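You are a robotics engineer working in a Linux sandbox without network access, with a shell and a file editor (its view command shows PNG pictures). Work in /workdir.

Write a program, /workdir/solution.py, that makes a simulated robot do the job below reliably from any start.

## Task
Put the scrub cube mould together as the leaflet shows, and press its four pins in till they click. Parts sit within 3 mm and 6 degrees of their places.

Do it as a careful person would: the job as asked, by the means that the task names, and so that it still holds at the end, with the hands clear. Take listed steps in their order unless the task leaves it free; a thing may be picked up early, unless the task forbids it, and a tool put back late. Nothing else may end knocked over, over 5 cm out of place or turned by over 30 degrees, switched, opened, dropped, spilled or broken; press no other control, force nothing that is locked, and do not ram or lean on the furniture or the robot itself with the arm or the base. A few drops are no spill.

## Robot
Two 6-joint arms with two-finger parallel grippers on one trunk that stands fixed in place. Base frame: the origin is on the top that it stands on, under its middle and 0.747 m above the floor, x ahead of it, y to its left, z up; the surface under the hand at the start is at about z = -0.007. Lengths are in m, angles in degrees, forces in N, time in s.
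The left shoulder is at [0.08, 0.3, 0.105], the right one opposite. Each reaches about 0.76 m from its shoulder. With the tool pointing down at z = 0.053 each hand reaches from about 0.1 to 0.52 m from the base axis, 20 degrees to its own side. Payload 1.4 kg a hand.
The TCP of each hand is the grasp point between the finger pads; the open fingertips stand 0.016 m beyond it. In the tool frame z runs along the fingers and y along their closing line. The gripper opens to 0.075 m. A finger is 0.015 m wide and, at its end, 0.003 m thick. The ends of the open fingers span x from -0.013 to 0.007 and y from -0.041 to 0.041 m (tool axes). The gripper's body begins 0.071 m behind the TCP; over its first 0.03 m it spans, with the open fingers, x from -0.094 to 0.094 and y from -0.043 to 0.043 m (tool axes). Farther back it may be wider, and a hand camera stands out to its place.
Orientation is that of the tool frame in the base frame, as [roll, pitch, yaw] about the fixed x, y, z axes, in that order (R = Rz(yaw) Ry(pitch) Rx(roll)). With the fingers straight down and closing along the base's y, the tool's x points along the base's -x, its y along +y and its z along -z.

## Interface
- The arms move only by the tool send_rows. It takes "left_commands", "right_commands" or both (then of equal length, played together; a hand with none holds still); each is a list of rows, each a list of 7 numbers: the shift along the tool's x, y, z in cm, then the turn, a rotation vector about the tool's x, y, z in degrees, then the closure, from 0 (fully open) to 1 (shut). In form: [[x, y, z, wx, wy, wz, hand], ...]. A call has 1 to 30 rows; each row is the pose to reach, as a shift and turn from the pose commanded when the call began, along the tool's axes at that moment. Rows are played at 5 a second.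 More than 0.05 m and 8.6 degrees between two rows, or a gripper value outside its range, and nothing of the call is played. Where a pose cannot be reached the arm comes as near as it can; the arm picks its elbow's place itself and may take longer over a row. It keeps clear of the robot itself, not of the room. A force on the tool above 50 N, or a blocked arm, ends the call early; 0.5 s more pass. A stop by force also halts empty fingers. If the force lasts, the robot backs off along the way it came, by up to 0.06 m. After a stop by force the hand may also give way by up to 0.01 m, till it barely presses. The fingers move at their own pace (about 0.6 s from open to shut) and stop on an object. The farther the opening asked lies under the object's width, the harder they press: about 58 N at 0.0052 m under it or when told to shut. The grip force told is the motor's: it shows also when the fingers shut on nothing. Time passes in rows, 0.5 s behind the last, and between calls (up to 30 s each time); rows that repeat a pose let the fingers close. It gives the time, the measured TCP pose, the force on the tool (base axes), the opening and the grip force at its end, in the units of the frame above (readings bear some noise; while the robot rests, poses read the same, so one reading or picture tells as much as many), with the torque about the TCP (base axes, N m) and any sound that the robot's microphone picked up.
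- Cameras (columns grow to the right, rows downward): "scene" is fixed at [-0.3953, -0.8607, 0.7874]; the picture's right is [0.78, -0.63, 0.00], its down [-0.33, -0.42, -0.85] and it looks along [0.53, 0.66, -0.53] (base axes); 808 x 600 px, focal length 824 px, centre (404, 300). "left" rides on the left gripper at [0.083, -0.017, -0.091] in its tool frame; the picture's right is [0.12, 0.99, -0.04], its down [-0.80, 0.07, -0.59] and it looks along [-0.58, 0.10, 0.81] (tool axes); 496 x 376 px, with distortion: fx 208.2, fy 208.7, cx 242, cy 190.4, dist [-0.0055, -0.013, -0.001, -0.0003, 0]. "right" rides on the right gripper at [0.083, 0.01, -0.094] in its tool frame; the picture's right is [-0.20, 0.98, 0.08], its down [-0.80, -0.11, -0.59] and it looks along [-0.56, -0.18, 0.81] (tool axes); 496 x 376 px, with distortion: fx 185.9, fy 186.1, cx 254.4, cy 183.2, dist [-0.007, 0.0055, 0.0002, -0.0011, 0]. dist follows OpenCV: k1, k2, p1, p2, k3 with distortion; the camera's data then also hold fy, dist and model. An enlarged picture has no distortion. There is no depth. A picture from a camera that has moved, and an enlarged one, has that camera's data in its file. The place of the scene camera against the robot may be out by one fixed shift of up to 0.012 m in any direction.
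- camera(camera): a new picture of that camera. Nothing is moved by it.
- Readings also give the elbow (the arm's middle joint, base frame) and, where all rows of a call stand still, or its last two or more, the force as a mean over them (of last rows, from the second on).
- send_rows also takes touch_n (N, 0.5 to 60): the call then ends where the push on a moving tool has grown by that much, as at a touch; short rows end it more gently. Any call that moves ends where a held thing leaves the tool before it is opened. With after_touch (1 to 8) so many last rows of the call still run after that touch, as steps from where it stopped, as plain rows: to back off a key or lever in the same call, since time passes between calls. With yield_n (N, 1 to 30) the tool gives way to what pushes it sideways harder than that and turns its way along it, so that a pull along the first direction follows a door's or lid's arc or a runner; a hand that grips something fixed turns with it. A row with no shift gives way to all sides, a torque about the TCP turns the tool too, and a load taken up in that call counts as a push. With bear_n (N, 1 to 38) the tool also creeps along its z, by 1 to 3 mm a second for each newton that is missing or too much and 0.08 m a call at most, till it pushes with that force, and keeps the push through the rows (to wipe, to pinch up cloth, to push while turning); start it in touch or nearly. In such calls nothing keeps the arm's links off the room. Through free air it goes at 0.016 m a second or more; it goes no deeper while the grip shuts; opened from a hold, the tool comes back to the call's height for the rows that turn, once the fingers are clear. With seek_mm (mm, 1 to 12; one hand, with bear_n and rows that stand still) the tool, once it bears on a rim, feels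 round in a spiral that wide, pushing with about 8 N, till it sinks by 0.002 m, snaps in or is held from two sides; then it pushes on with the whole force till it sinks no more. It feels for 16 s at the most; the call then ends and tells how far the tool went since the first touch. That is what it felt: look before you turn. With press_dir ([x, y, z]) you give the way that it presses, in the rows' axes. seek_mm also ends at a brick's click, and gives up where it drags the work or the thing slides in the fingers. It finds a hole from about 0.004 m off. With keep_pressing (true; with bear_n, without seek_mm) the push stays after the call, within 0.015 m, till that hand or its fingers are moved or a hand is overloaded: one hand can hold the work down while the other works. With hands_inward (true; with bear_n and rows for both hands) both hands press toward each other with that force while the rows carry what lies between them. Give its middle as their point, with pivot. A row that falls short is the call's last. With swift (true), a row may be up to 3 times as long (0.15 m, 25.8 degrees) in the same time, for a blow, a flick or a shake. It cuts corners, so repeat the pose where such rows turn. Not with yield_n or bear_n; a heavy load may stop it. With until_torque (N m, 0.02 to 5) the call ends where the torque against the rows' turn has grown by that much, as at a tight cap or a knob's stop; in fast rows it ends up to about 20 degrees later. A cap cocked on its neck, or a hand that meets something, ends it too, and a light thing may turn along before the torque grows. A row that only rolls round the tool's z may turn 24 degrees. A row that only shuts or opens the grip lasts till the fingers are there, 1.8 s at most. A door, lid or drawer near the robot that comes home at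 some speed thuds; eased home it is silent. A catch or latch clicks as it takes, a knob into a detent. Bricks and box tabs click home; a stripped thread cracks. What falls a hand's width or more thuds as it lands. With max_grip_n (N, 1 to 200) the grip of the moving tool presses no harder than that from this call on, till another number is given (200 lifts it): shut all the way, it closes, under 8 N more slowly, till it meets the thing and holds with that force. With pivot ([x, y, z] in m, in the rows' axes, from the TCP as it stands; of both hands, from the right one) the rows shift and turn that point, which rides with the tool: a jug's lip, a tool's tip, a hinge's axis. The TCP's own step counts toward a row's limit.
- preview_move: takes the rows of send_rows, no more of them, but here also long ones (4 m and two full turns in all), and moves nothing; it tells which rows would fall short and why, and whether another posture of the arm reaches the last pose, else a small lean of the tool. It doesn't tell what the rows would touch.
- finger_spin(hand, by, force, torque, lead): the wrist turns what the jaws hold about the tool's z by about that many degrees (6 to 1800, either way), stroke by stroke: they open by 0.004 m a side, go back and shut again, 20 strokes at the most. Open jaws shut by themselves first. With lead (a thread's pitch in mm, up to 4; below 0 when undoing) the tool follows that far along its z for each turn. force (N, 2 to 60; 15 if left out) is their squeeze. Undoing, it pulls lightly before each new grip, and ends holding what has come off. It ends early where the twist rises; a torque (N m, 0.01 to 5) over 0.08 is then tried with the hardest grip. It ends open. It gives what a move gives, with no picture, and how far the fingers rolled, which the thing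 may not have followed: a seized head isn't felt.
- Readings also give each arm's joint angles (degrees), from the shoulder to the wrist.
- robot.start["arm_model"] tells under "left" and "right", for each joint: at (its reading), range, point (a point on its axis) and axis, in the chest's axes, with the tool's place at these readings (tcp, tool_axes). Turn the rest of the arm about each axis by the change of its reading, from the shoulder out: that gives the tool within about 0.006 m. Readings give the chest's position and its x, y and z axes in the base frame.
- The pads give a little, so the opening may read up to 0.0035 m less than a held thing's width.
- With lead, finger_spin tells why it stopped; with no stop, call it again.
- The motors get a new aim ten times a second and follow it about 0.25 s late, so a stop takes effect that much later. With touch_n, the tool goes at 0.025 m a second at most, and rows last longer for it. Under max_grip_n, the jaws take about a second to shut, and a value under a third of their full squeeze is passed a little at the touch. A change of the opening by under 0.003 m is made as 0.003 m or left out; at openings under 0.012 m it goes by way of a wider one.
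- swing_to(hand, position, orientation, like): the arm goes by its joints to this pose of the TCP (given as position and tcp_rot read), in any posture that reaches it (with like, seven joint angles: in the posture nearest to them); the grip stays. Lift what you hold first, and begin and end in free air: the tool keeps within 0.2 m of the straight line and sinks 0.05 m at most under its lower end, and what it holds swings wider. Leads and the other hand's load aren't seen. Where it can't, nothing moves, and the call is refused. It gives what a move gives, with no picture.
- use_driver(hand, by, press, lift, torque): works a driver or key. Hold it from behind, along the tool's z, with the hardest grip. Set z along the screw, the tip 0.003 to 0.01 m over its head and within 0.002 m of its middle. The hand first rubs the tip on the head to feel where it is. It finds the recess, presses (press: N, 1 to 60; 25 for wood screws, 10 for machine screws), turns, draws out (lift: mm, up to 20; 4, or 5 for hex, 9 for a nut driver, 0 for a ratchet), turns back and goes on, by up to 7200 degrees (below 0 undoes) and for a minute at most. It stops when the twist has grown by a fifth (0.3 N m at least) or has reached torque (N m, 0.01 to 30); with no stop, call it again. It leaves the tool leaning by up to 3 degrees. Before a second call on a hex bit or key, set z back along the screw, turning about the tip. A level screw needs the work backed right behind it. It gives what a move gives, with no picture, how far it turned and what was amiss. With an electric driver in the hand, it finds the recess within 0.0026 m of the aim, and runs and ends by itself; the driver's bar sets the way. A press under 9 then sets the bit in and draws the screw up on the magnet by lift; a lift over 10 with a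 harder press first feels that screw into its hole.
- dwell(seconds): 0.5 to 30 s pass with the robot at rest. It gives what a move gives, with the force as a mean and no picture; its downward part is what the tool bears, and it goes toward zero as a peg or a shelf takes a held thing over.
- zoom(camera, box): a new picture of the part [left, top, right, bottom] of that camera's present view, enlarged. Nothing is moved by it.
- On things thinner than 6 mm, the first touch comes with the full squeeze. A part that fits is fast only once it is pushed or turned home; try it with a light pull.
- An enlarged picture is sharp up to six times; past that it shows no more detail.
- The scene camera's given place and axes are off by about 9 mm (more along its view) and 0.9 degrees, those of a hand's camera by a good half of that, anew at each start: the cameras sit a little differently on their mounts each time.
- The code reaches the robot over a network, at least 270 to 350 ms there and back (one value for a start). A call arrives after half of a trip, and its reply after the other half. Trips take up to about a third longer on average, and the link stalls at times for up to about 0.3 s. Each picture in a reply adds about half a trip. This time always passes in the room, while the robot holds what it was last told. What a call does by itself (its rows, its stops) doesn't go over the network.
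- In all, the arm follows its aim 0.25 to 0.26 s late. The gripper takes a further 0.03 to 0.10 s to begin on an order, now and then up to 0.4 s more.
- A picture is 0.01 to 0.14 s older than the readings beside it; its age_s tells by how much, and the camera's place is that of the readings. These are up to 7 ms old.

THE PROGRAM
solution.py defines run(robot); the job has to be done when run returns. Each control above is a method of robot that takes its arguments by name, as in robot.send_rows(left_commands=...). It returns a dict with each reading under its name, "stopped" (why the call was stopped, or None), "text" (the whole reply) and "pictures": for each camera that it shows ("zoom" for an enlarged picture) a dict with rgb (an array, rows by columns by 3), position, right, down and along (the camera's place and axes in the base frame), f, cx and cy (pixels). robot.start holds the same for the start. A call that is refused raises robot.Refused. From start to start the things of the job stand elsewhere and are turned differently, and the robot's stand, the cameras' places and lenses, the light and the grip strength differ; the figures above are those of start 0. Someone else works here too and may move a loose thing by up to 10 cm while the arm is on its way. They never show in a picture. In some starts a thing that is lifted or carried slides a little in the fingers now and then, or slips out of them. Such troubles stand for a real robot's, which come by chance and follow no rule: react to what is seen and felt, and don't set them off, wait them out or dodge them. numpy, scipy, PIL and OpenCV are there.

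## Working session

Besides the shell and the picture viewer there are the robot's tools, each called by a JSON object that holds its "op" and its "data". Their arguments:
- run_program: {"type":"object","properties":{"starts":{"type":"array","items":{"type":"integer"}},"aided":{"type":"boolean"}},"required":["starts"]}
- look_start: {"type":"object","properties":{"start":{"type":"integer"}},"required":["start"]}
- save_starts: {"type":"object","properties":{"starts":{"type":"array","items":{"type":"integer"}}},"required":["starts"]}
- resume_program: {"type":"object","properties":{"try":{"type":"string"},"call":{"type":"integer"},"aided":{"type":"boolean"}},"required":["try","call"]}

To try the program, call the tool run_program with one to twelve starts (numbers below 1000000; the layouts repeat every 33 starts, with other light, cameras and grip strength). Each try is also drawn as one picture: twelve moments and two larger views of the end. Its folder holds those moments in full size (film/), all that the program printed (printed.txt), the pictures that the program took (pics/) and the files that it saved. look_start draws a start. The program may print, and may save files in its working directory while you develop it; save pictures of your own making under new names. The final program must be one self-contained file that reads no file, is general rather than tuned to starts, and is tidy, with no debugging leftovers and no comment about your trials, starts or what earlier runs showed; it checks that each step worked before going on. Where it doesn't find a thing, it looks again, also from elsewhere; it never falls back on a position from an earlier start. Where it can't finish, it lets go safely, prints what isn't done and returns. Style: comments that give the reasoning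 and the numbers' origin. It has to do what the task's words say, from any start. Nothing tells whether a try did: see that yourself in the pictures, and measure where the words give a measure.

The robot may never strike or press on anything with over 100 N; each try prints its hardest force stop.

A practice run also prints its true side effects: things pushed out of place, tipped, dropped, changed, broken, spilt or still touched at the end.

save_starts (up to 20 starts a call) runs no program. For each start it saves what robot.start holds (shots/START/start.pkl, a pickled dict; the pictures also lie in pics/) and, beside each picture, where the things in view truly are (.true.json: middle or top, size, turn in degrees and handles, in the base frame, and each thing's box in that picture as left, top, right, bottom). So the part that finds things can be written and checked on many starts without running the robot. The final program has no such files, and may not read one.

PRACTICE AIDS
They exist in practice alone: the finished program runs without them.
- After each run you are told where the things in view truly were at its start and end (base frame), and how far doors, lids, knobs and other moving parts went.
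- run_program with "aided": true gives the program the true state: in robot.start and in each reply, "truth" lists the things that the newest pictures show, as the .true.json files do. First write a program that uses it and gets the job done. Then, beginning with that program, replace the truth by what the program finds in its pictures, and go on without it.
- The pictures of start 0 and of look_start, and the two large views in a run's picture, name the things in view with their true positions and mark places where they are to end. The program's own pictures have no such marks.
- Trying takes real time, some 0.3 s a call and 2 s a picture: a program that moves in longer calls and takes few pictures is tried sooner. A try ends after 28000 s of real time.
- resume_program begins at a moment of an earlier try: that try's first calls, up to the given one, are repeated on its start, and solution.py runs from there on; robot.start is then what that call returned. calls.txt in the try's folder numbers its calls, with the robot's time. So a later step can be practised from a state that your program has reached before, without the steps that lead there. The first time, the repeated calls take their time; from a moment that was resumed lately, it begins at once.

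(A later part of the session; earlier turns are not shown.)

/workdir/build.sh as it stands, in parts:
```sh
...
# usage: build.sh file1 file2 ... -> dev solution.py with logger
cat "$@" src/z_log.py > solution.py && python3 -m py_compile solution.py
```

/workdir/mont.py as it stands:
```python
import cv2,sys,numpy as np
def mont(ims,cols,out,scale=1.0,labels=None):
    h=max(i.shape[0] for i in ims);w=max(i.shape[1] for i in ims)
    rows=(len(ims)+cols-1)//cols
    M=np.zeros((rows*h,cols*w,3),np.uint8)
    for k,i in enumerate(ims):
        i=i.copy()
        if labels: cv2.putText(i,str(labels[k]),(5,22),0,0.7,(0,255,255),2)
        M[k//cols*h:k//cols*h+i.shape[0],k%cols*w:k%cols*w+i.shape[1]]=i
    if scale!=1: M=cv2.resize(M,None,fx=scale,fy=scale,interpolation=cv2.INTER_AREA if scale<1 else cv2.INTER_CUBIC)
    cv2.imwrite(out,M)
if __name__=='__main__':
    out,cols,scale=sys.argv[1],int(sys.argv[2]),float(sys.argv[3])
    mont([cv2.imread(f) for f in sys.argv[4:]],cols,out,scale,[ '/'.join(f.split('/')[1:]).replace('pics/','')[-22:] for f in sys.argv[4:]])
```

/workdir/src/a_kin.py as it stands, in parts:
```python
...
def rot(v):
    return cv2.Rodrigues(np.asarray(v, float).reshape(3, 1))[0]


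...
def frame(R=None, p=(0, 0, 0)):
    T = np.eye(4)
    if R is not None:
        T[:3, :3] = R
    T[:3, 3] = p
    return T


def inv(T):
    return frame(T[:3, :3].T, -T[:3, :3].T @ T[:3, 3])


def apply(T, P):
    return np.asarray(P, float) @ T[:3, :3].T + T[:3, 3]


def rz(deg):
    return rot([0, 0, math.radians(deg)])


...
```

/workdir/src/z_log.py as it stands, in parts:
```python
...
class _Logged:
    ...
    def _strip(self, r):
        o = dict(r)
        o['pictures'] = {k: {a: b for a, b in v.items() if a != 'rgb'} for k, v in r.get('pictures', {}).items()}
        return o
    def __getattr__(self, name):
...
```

{"op": "run_program", "data": {"starts": [4]}}

```text
start 4: the program ran to its end; ended at 18 s after 24 calls; force stops 0; side effects: none; picture: runs/005_start4/film.png
truly, at the start (base frame, m): side wall middle [0.377, 0.325, 0.025], turned -95.0 degrees; side wall middle [0.42, 0.322, 0.025], turned 85.0 degrees; long divider middle [0.29, 0.332, 0.025], turned -95.0 degrees; long divider middle [0.333, 0.329, 0.025], turned -95.0 degrees; end wall middle [0.338, -0.186, 0.02], turned 89.0 degrees; end wall middle [0.387, -0.186, 0.02], turned 89.0 degrees; cross divider middle [0.206, -0.184, 0.02], turned 89.0 degrees; cross divider middle [0.25, -0.185, 0.02], turned 89.0 degrees; cross divider middle [0.293, -0.185, 0.02], turned 89.0 degrees; locking pin middle [0.268, 0.359, 0.011], turned 175.0 degrees; locking pin middle [0.275, 0.466, 0.009], turned 42.0 degrees; locking pin middle [0.224, 0.33, 0.032], turned 56.0 degrees; locking pin middle [0.235, 0.26, 0.032], turned -95.0 degrees; mould side tray middle [0.33, 0.329, 0.012], turned -95.0 degrees; mould end tray middle [0.297, -0.185, 0.007],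 turned -91.0 degrees; card pack middle [0.601, -0.253, 0.014], turned -75.0 degrees
truly, at the end (base frame, m): side wall middle [0.377, 0.325, 0.025], turned -95.0 degrees; side wall middle [0.42, 0.322, 0.025], turned 85.0 degrees; long divider middle [0.29, 0.332, 0.025], turned -95.0 degrees; long divider middle [0.333, 0.329, 0.025], turned -95.0 degrees; end wall middle [0.338, -0.186, 0.02], turned 89.0 degrees; end wall middle [0.387, -0.186, 0.02], turned 89.0 degrees; cross divider middle [0.206, -0.184, 0.02], turned 89.0 degrees; cross divider middle [0.25, -0.185, 0.02], turned 89.0 degrees; cross divider middle [0.293, -0.185, 0.02], turned 89.0 degrees; locking pin middle [0.268, 0.359, 0.011], turned 175.0 degrees; locking pin middle [0.275, 0.466, 0.009], turned 42.0 degrees; locking pin middle [0.224, 0.33, 0.032], turned 56.0 degrees; locking pin middle [0.235, 0.26, 0.032], turned -95.0 degrees; mould base middle [0.298, 0.076, 0.006], turned -95.0 degrees; mould side tray middle [0.33, 0.329, 0.012], turned -95.0 degrees; cube mould leaflet middle [0.574, 0.051, 0.13], turned -97.0 degrees
```

```bash
cd /workdir && R=runs/005_start4; ls $R; cut -c1-520 $R/printed.txt; python3 mont.py v/m.png 2 1 $R/pics/0{04,06,10,12}_zoom.png; python3 mont.py v/m2.png 2 1 $R/pics/0{18,20,22,24}_zoom.png
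```

```text
calls.txt
film
film.png
log.pkl
pics
printed.txt
solution.py
[1] left (0.2, 0.55, 0.15) [ 180.    0. -120.] time_s: 1.6 | left_position: [0.2003, 0.5532, 0.1489] | left_tcp_rot: [179.5, 0.1, -120.0] | left_force: [3.8, 7.2, 4.2] | left_wrist_torque: [0.03, 0.05, -0.06] | left_gripper_width: 0.075 | left_grip_force: 0.1 | left_joint angles: [-60.6, 13.6, 0.0, 83.9, 82.4, 90.5, -0.6] | left_elbow: [0.1, 0.3719, 0.3621] | right_position: [0.395, -0.2961, 0.1219] | right_tcp_rot: [179.6, -2.5, -180.0] | right_force: [1.2, 0.7, 0.6] | right_wrist_torque: [-0.03, 0.02, 0.0] | righ
[2] right (0.06, -0.6, 0.15) [180.   0.  90.] time_s: 3.6 | left_position: [0.2, 0.5518, 0.1485] | left_tcp_rot: [179.7, 0.0, -120.1] | left_force: [1.0, 1.3, 0.8] | left_wrist_torque: [0.03, 0.03, 0.01] | left_gripper_width: 0.075 | left_grip_force: 0.2 | left_joint angles: [-60.6, 13.4, 0.0, 84.2, 82.4, 90.3, -0.7] | left_elbow: [0.0999, 0.3711, 0.3619] | right_position: [0.0598, -0.605, 0.1484] | right_tcp_rot: [-179.9, 1.0, 89.6] | right_force: [0.5, -1.9, -0.2] | right_wrist_torque: [-0.08, 0.07, 0.0] | right_
[19] left (0.3, 0.1, 0.15) [180.   0. 140.] time_s: 12.9 | left_position: [0.301, 0.0979, 0.1498] | left_tcp_rot: [-179.7, 0.6, 140.6] | left_force: [-4.8, 5.2, -2.9] | left_wrist_torque: [-0.03, 0.06, 0.0] | left_gripper_width: 0.075 | left_grip_force: 0.1 | left_joint angles: [39.8, 19.1, 0.0, 76.5, 83.9, 89.7, 0.4] | left_elbow: [0.1418, 0.2321, 0.355] | right_position: [0.06, -0.6047, 0.1484] | right_tcp_rot: [-179.8, 0.9, 89.7] | right_force: [0.2, -2.0, 1.1] | right_wrist_torque: [-0.1, 0.06, -0.03] | right_g
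[21] left (0.3, 0.1, 0.15) [180.   0.  48.] time_s: 14.9 | left_position: [0.2996, 0.1007, 0.1489] | left_tcp_rot: [-179.5, -0.1, 48.3] | left_force: [2.1, -2.2, 2.6] | left_wrist_torque: [0.03, 0.06, 0.04] | left_gripper_width: 0.075 | left_grip_force: 0.0 | left_joint angles: [47.8, 9.6, 0.0, 88.7, 82.1, 90.0, -83.8] | left_elbow: [0.103, 0.2521, 0.3649] | right_position: [0.0599, -0.6046, 0.1484] | right_tcp_rot: [-179.8, 0.9, 89.7] | right_force: [0.3, -1.6, 0.8] | right_wrist_torque: [-0.11, 0.01, -0.03] | rig
[23] left (0.3, 0.1, 0.15) [ 180.    0. -132.] time_s: 17.4 | left_position: [0.2995, 0.1002, 0.15] | left_tcp_rot: [-180.0, 0.0, -132.3] | left_force: [-0.3, -1.0, 0.5] | left_wrist_torque: [0.02, -0.02, -0.05] | left_gripper_width: 0.075 | left_grip_force: 0.1 | left_joint angles: [31.9, 10.0, 0.0, 88.0, 81.9, 90.0, 79.5] | left_elbow: [0.116, 0.265, 0.3651] | right_position: [0.0599, -0.6046, 0.1484] | right_tcp_rot: [-179.8, 0.9, 89.7] | right_force: [-0.3, -1.8, 0.1] | right_wrist_torque: [-0.11, 0.03, -0.04] 
wall 33 cpu 0 calls 25
                                                                                                                                                                                                                                                                                                                                                                                                                                                                                                                                        [ WARN:0@0.015] global loadsave.cpp:275 findDecoder imread_('runs/005_start4/pics/020_zoom.png'): can't open/read file: check file path/integrity
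[ WARN:0@0.016] global loadsave.cpp:275 findDecoder imread_('runs/005_start4/pics/022_zoom.png'): can't open/read file: check file path/integrity
Traceback (most recent call last):
  File "/workdir/mont.py", line 14, in <module>
    mont([cv2.imread(f) for f in sys.argv[4:]],cols,out,scale,[ '/'.join(f.split('/')[1:]).replace('pics/','')[-22:] for f in sys.argv[4:]])
    ~~~~^^^^^^^^^^^^^^^^^^^^^^^^^^^^^^^^^^^^^^^^^^^^^^^^^^^^^^^^^^^^^^^^^^^^^^^^^^^^^^^^^^^^^^^^^^^^^^^^^^^^^^^^^^^^^^^^^^^^^^^^^^^^^^^^^^^^
  File "/workdir/mont.py", line 3, in mont
    h=max(i.shape[0] for i in ims);w=max(i.shape[1] for i in ims)
  File "/workdir/mont.py", line 3, in <genexpr>
    h=max(i.shape[0] for i in ims);w=max(i.shape[1] for i in ims)
          ^^^^^^^
AttributeError: 'NoneType' object has no attribute 'shape'
```

View /workdir/v/m.png

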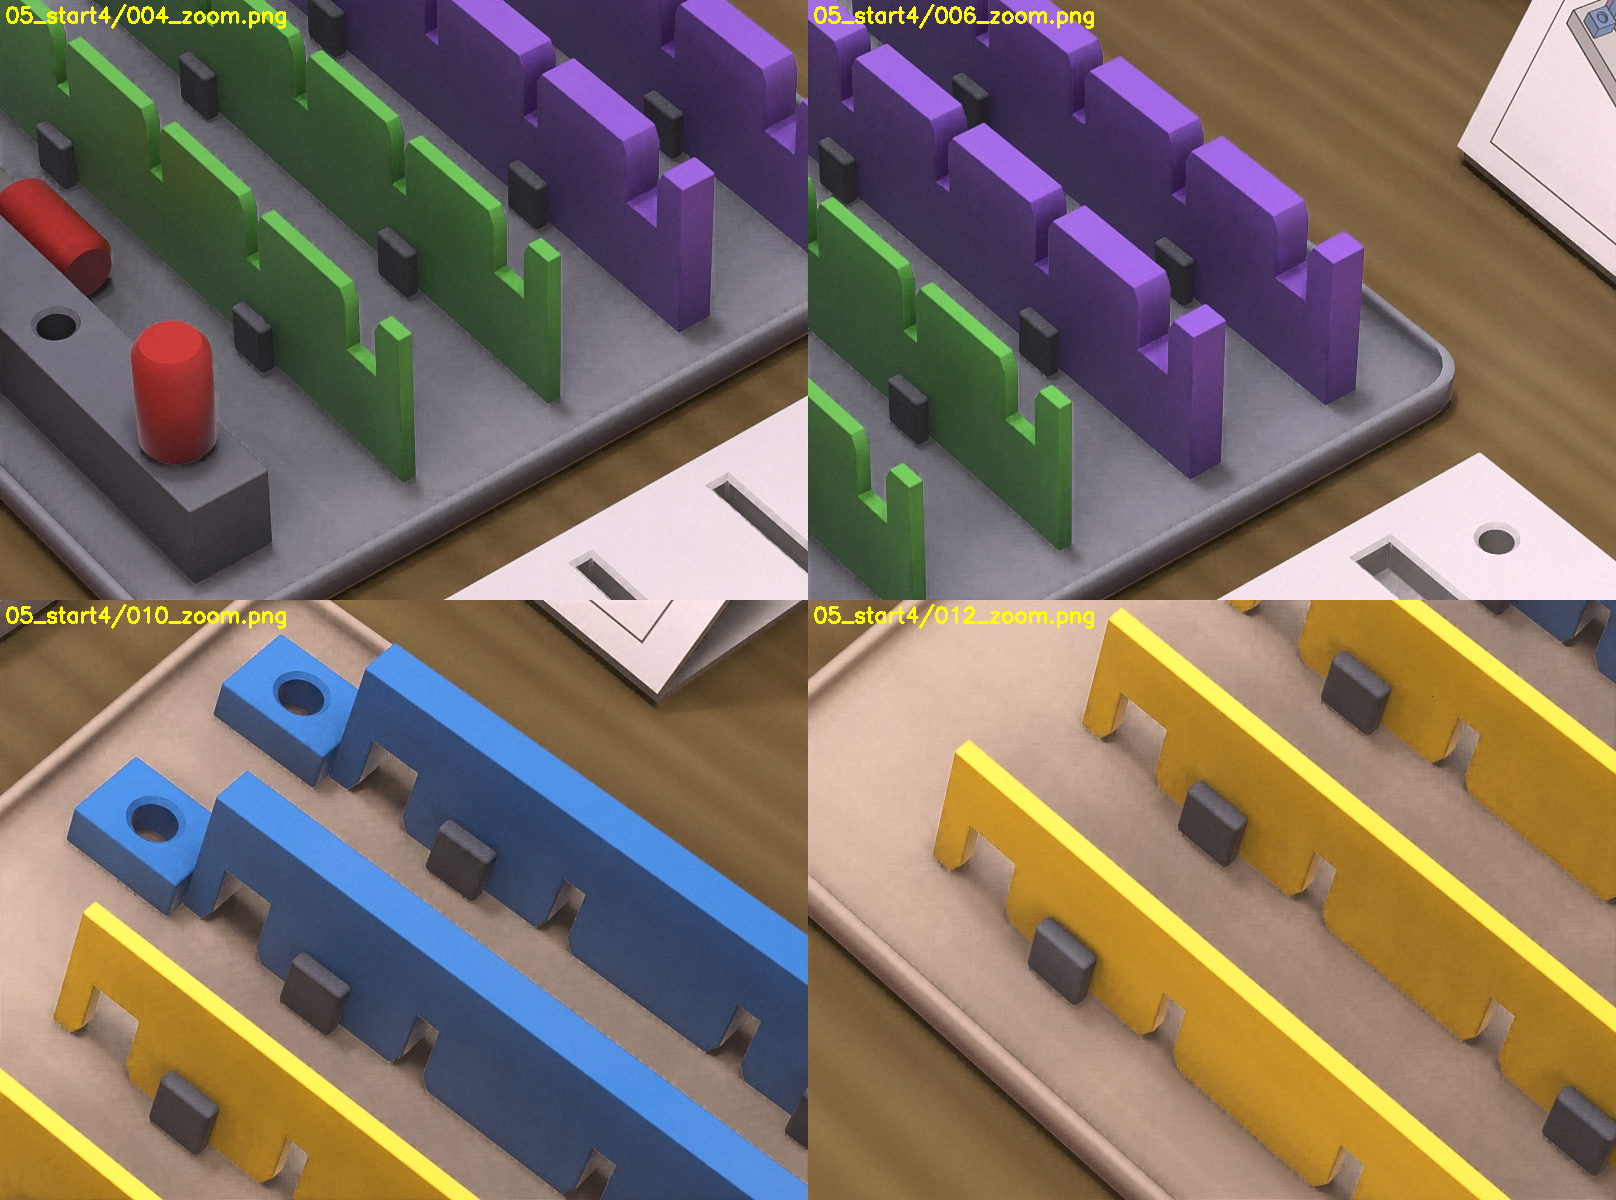

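View /workdir/v/m2.png

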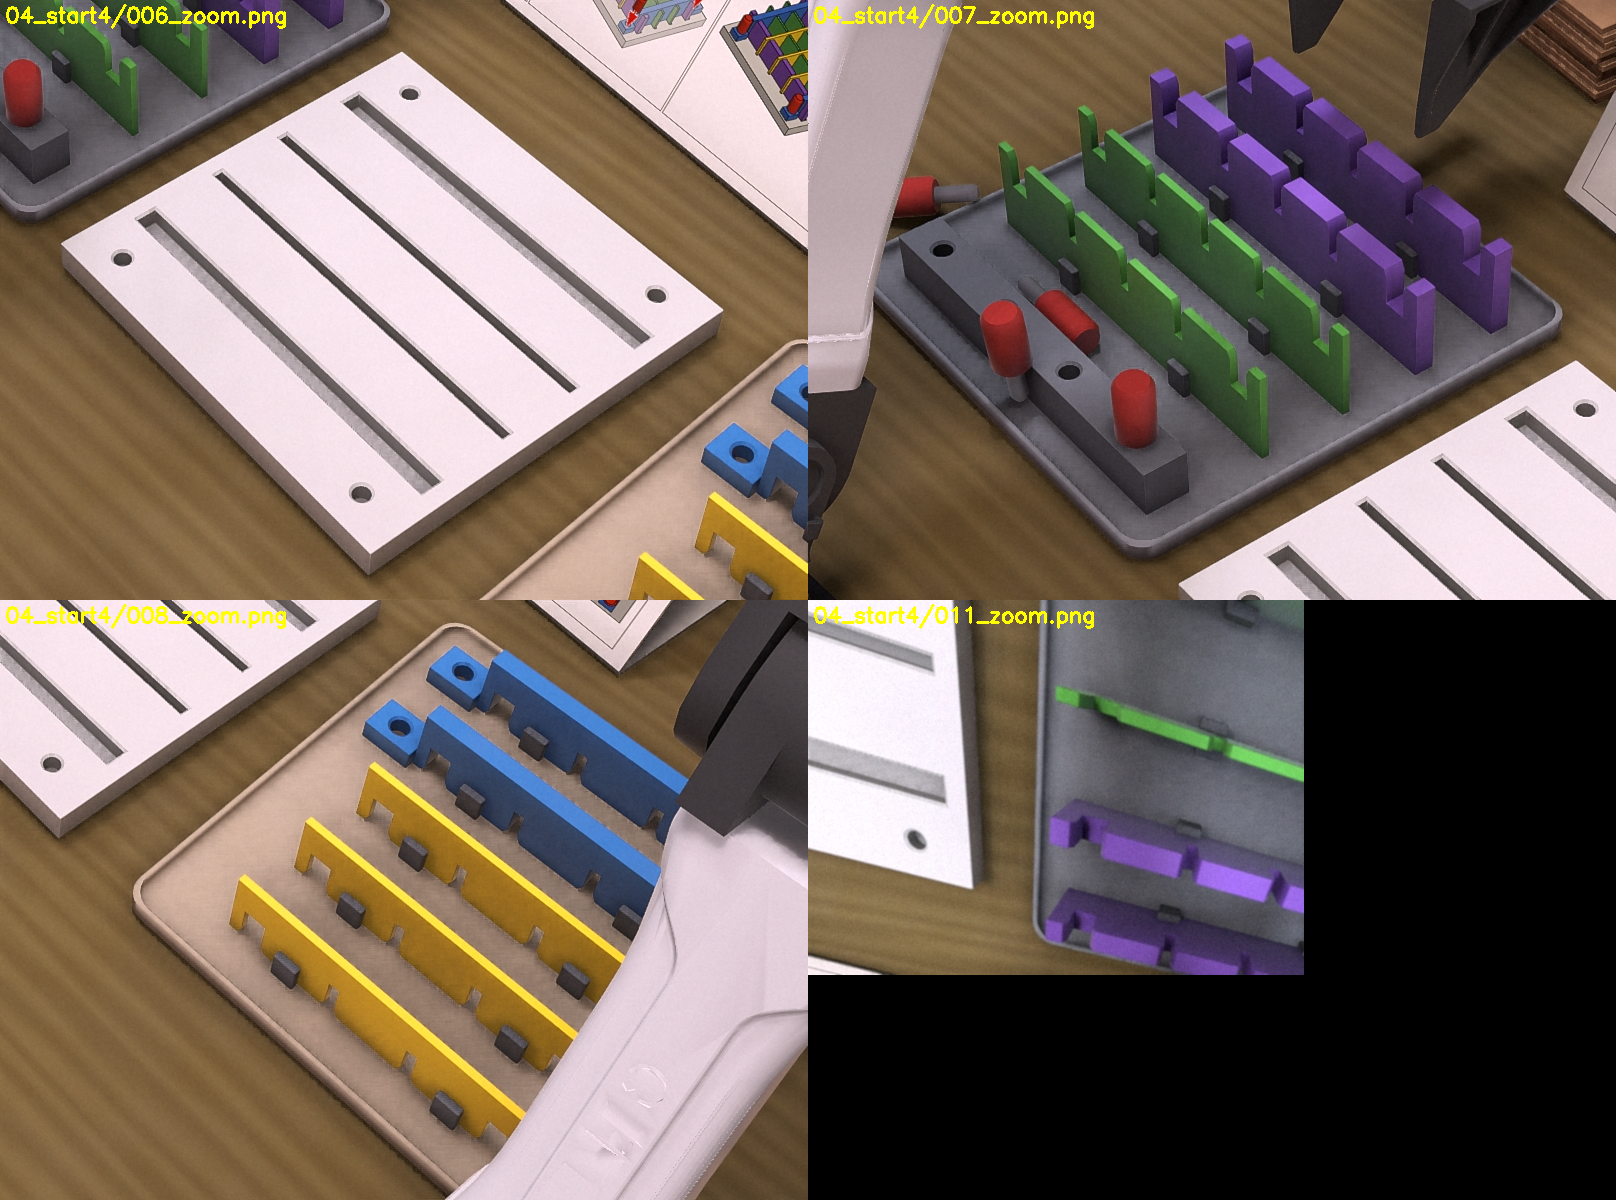

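```bash
cd /workdir && ls runs/005_start4/pics/*.png | xargs -n1 basename | tr '\n' ' '; df -h /workdir | tail -1
python3 - <<'E'
s=open('src/z_log.py').read()
s=s.replace("""        o['pictures'] = {k: {a: b for a, b in v.items() if a != 'rgb'} for k, v in r.get('pictures', {}).items()}
""","""        o['pictures'] = {k: {a: (b if a != 'rgb' else cv2.imencode('.jpg', b[:, :, ::-1], [cv2.IMWRITE_JPEG_QUALITY, 93, cv2.IMWRITE_JPEG_SAMPLING_FACTOR, cv2.IMWRITE_JPEG_SAMPLING_FACTOR_444])[1].tobytes()) for a, b in v.items()} for k, v in r.get('pictures', {}).items()}
""")
open('src/z_log.py','w').write(s)
E
cat > dev.py <<'E'
import sys,json,pickle,glob,cv2,numpy as np
sys.path.insert(0,'src')
from mont import mont
np.set_printoptions(precision=4,suppress=True,linewidth=200)
def loadpic(path):
    d=json.load(open(path+'.json')); d={k:(np.array(v) if isinstance(v,list) else v) for k,v in d.items()}
    d['rgb']=cv2.imread(path+'.png')[:,:,::-1].copy(); return d
def rundir(n):
    return glob.glob('runs/%03d_*'%int(n))[0] if str(n).isdigit() else n
def loadlog(n):
    return pickle.load(open(rundir(n)+'/log.pkl','rb'))
def dec(p):
    p=dict(p); p['rgb']=cv2.imdecode(np.frombuffer(p['rgb'],np.uint8),1)[:,:,::-1].copy(); return p
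def getpic(log,i):
    return dec(list(log[i][2]['pictures'].values())[0])
E
cat > exp/g1.py <<'E'
import sys; sys.path.insert(0,'.')
from dev import *
from a_kin import *
from scipy.optimize import least_squares
p=loadpic('runs/004_start4/pics/006_zoom')
def camT(p): return frame(Rotation.from_matrix(np.c_[p['right'],p['down'],p['along']]).as_matrix(),p['position'])
def proj(p,Tc,P):
    Q=apply(inv(Tc),P); return Q[...,:2]/Q[...,2:]*p['f']+[p['cx'],p['cy']]
# base frame: x along grooves
g=cv2.GaussianBlur(p['rgb'].astype(np.float32).mean(2),(0,0),0.7)
from scipy.ndimage import map_coordinates
uv=np.array([[61,243],[369,555],[723,310],[401,51]],float)
L=[]
for i in range(4):
    a,b=uv[i],uv[(i+1)%4]; d=(b-a)/np.linalg.norm(b-a); n=np.array([-d[1],d[0]])
    pts=[]
    for t in np.linspace(.05,.95,80):
        s=np.arange(-4,4.01,.1); P=a+t*(b-a)+s[:,None]*n
        v=np.abs(np.gradient(map_coordinates(g,P.T[::-1],order=3))); pts.append(P[v.argmax()])
    vx,vy,x,y=cv2.fitLine(np.float32(pts),cv2.DIST_HUBER,0,.01,.01).ravel(); L.append(np.cross([x,y,1],[x+vx,y+vy,1]))
uv=np.array([ (lambda c:c[:2]/c[2])(np.cross(L[i-1],L[i])) for i in range(4)])+0.5
print(uv)
Tc=camT(p)
def f(x):
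    T=frame(rot(x[3:6])@rz(-95),x[:3]); a,b=0.217/2,x[6]
    return (proj(p,Tc,apply(T,[[-a,-b,0],[a,-b,0],[a,b,0],[-a,b,0]]))-uv).ravel()
r=least_squares(f,[0.298,0.076,0.015,0,0,0,0.105]);print(r.x,r.fun)
Tb=frame(rot(r.x[3:6])@rz(-95),r.x[:3])
Tc=frame(rz(-95),[0.298,0.076,0.015])@inv(Tb)@Tc
np.save('exp/Tc4.npy',Tc); print(Tc,camT(p))
pics=[loadpic(f[:-4]) for f in sorted(glob.glob('runs/004_start4/pics/00[678]_zoom.png'))+sorted(glob.glob('runs/005_start4/pics/0[01]*_zoom.png'))]
def rect(O,U,V,ur,vr,res=0.000125):
    u=np.arange(ur[0],ur[1],res);v=np.arange(vr[1],vr[0],-res)
    P=np.array(O)+u[None,:,None]*np.array(U)+v[:,None,None]*np.array(V)
    out=np.zeros(P.shape,np.uint8)
    for p in pics:
        m=(proj(p,Tc,P)-0.5).astype(np.float32); ok=(m[...,0]>1)&(m[...,0]<806)&(m[...,1]>1)&(m[...,1]<598)
        out[ok]=cv2.remap(p['rgb'][:,:,::-1],m[...,0],m[...,1],cv2.INTER_CUBIC)[ok]
    for k in range(int(ur[0]*1000),int(ur[1]*1000)):
        x=int(round((k/1000-ur[0])/res))
        if k%10==0: cv2.putText(out,str(k),(x+2,22),0,.4,(255,255,255)); out[::4,x]=255
        out[:(10 if k%5==0 else 5),x]=255
    for k in range(int(vr[0]*1000)+1,int(vr[1]*1000)):
        y=int(round((vr[1]-k/1000)/res))
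        if k%10==0: cv2.putText(out,str(k),(12,y-2),0,.4,(255,255,255)); out[y,::4]=255
        out[y,:(10 if k%5==0 else 5)]=255
    return out
if __name__=='__main__':
  ims=[]
  for c,yaw,t in [((0.29,0.332),-95,0.004),((0.377,0.325),-95,0.01),((0.338,-0.186),-91,0.01),((0.25,-0.185),-91,0.004)]:
    R=rz(yaw); ims.append(rect(np.r_[c,0.002]-R[:,1]*t/2,R[:,0],[0,0,1],(-.115,.115),(-.008,.055)))
  mont(ims,1,'v/m.png')
E
python3 exp/g1.py
```

```text
000_left.png 000_right.png 000_scene.png 003_scene.png 004_zoom.png 005_zoom.png 006_zoom.png 007_zoom.png 008_zoom.png 009_zoom.png 010_zoom.png 011_zoom.png 012_zoom.png 013_zoom.png 014_zoom.png 015_zoom.png 017_zoom.png 018_zoom.png 019_zoom.png 021_zoom.png 024_zoom.png 026_zoom.png /dev/vda        252G  1.6G   80G   2% /
[[ 60.6189 243.2494]
 [370.5172 554.3404]
 [724.1123 310.1209]
 [401.943   51.4663]]
[0.2913 0.0836 0.0336 0.0037 0.0017 0.0055 0.1054] [-0.0052  0.0185  0.0019 -0.0187  0.0014  0.0187  0.0016 -0.018 ]
[[ 0.7274 -0.4914  0.479  -0.2089]
 [-0.6862 -0.5248  0.5037 -0.3427]
 [ 0.0038 -0.6951 -0.7189  0.7582]
 [ 0.      0.      0.      1.    ]] [[ 0.7311 -0.4898  0.475  -0.212 ]
 [-0.6822 -0.5249  0.509  -0.3406]
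 [ 0.     -0.6962 -0.7179  0.7761]
 [ 0.      0.      0.      1.    ]]
```

View /workdir/v/m.png

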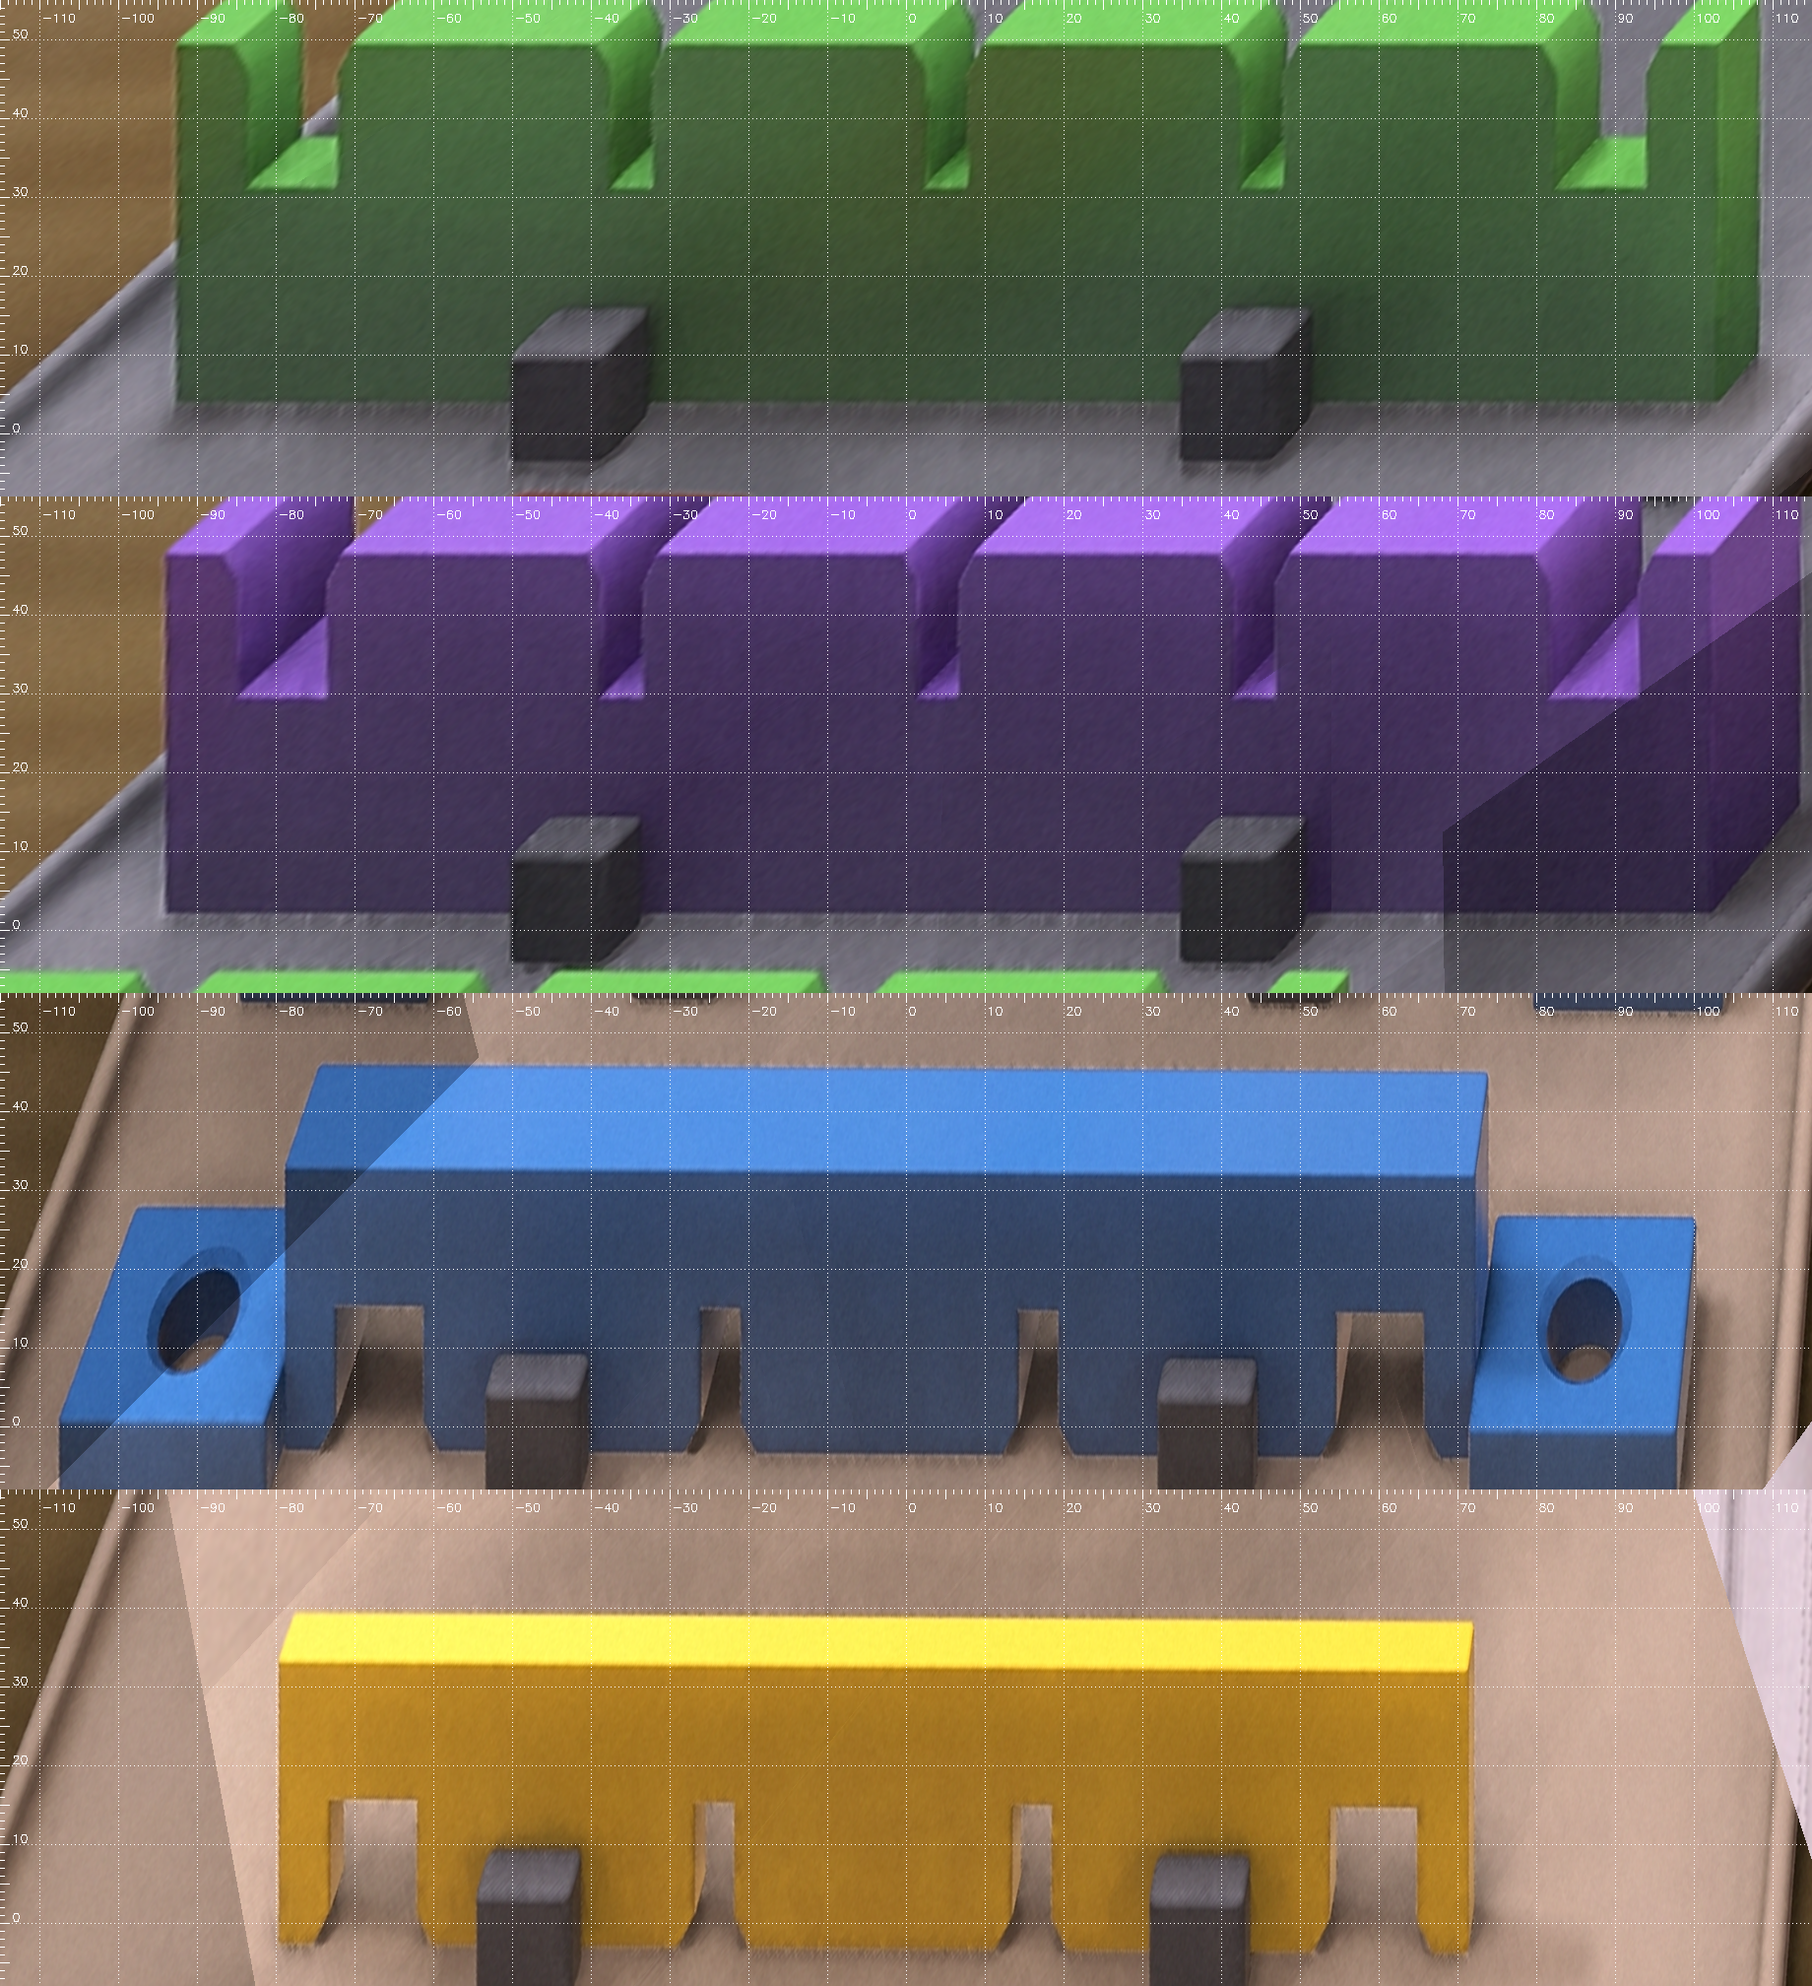

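```bash
cd /workdir && cat > exp/g2.py <<'E'
exec(open('exp/g1.py').read().split("if __name__")[0])
pics=pics[:3]+[loadpic('runs/005_start4/pics/%03d_zoom'%k) for k in (4,5,6,7,8,9,14,15,17,18)]
R=rz(-95)
a=rect([0.298,0.076,0.015],R[:,1],-R[:,0],(-.112,.112),(.07,.112))
b=rect([0.298,0.076,0.015],R[:,1],-R[:,0],(-.112,.112),(-.132,-.07))
mont([a,b],1,'v/m.png')
E
python3 exp/g2.py >/dev/null; R=runs/005_start4;python3 mont.py v/m2.png 2 1 $R/pics/0{09,21,24,26}_zoom.png
```

```text
(no output)
```

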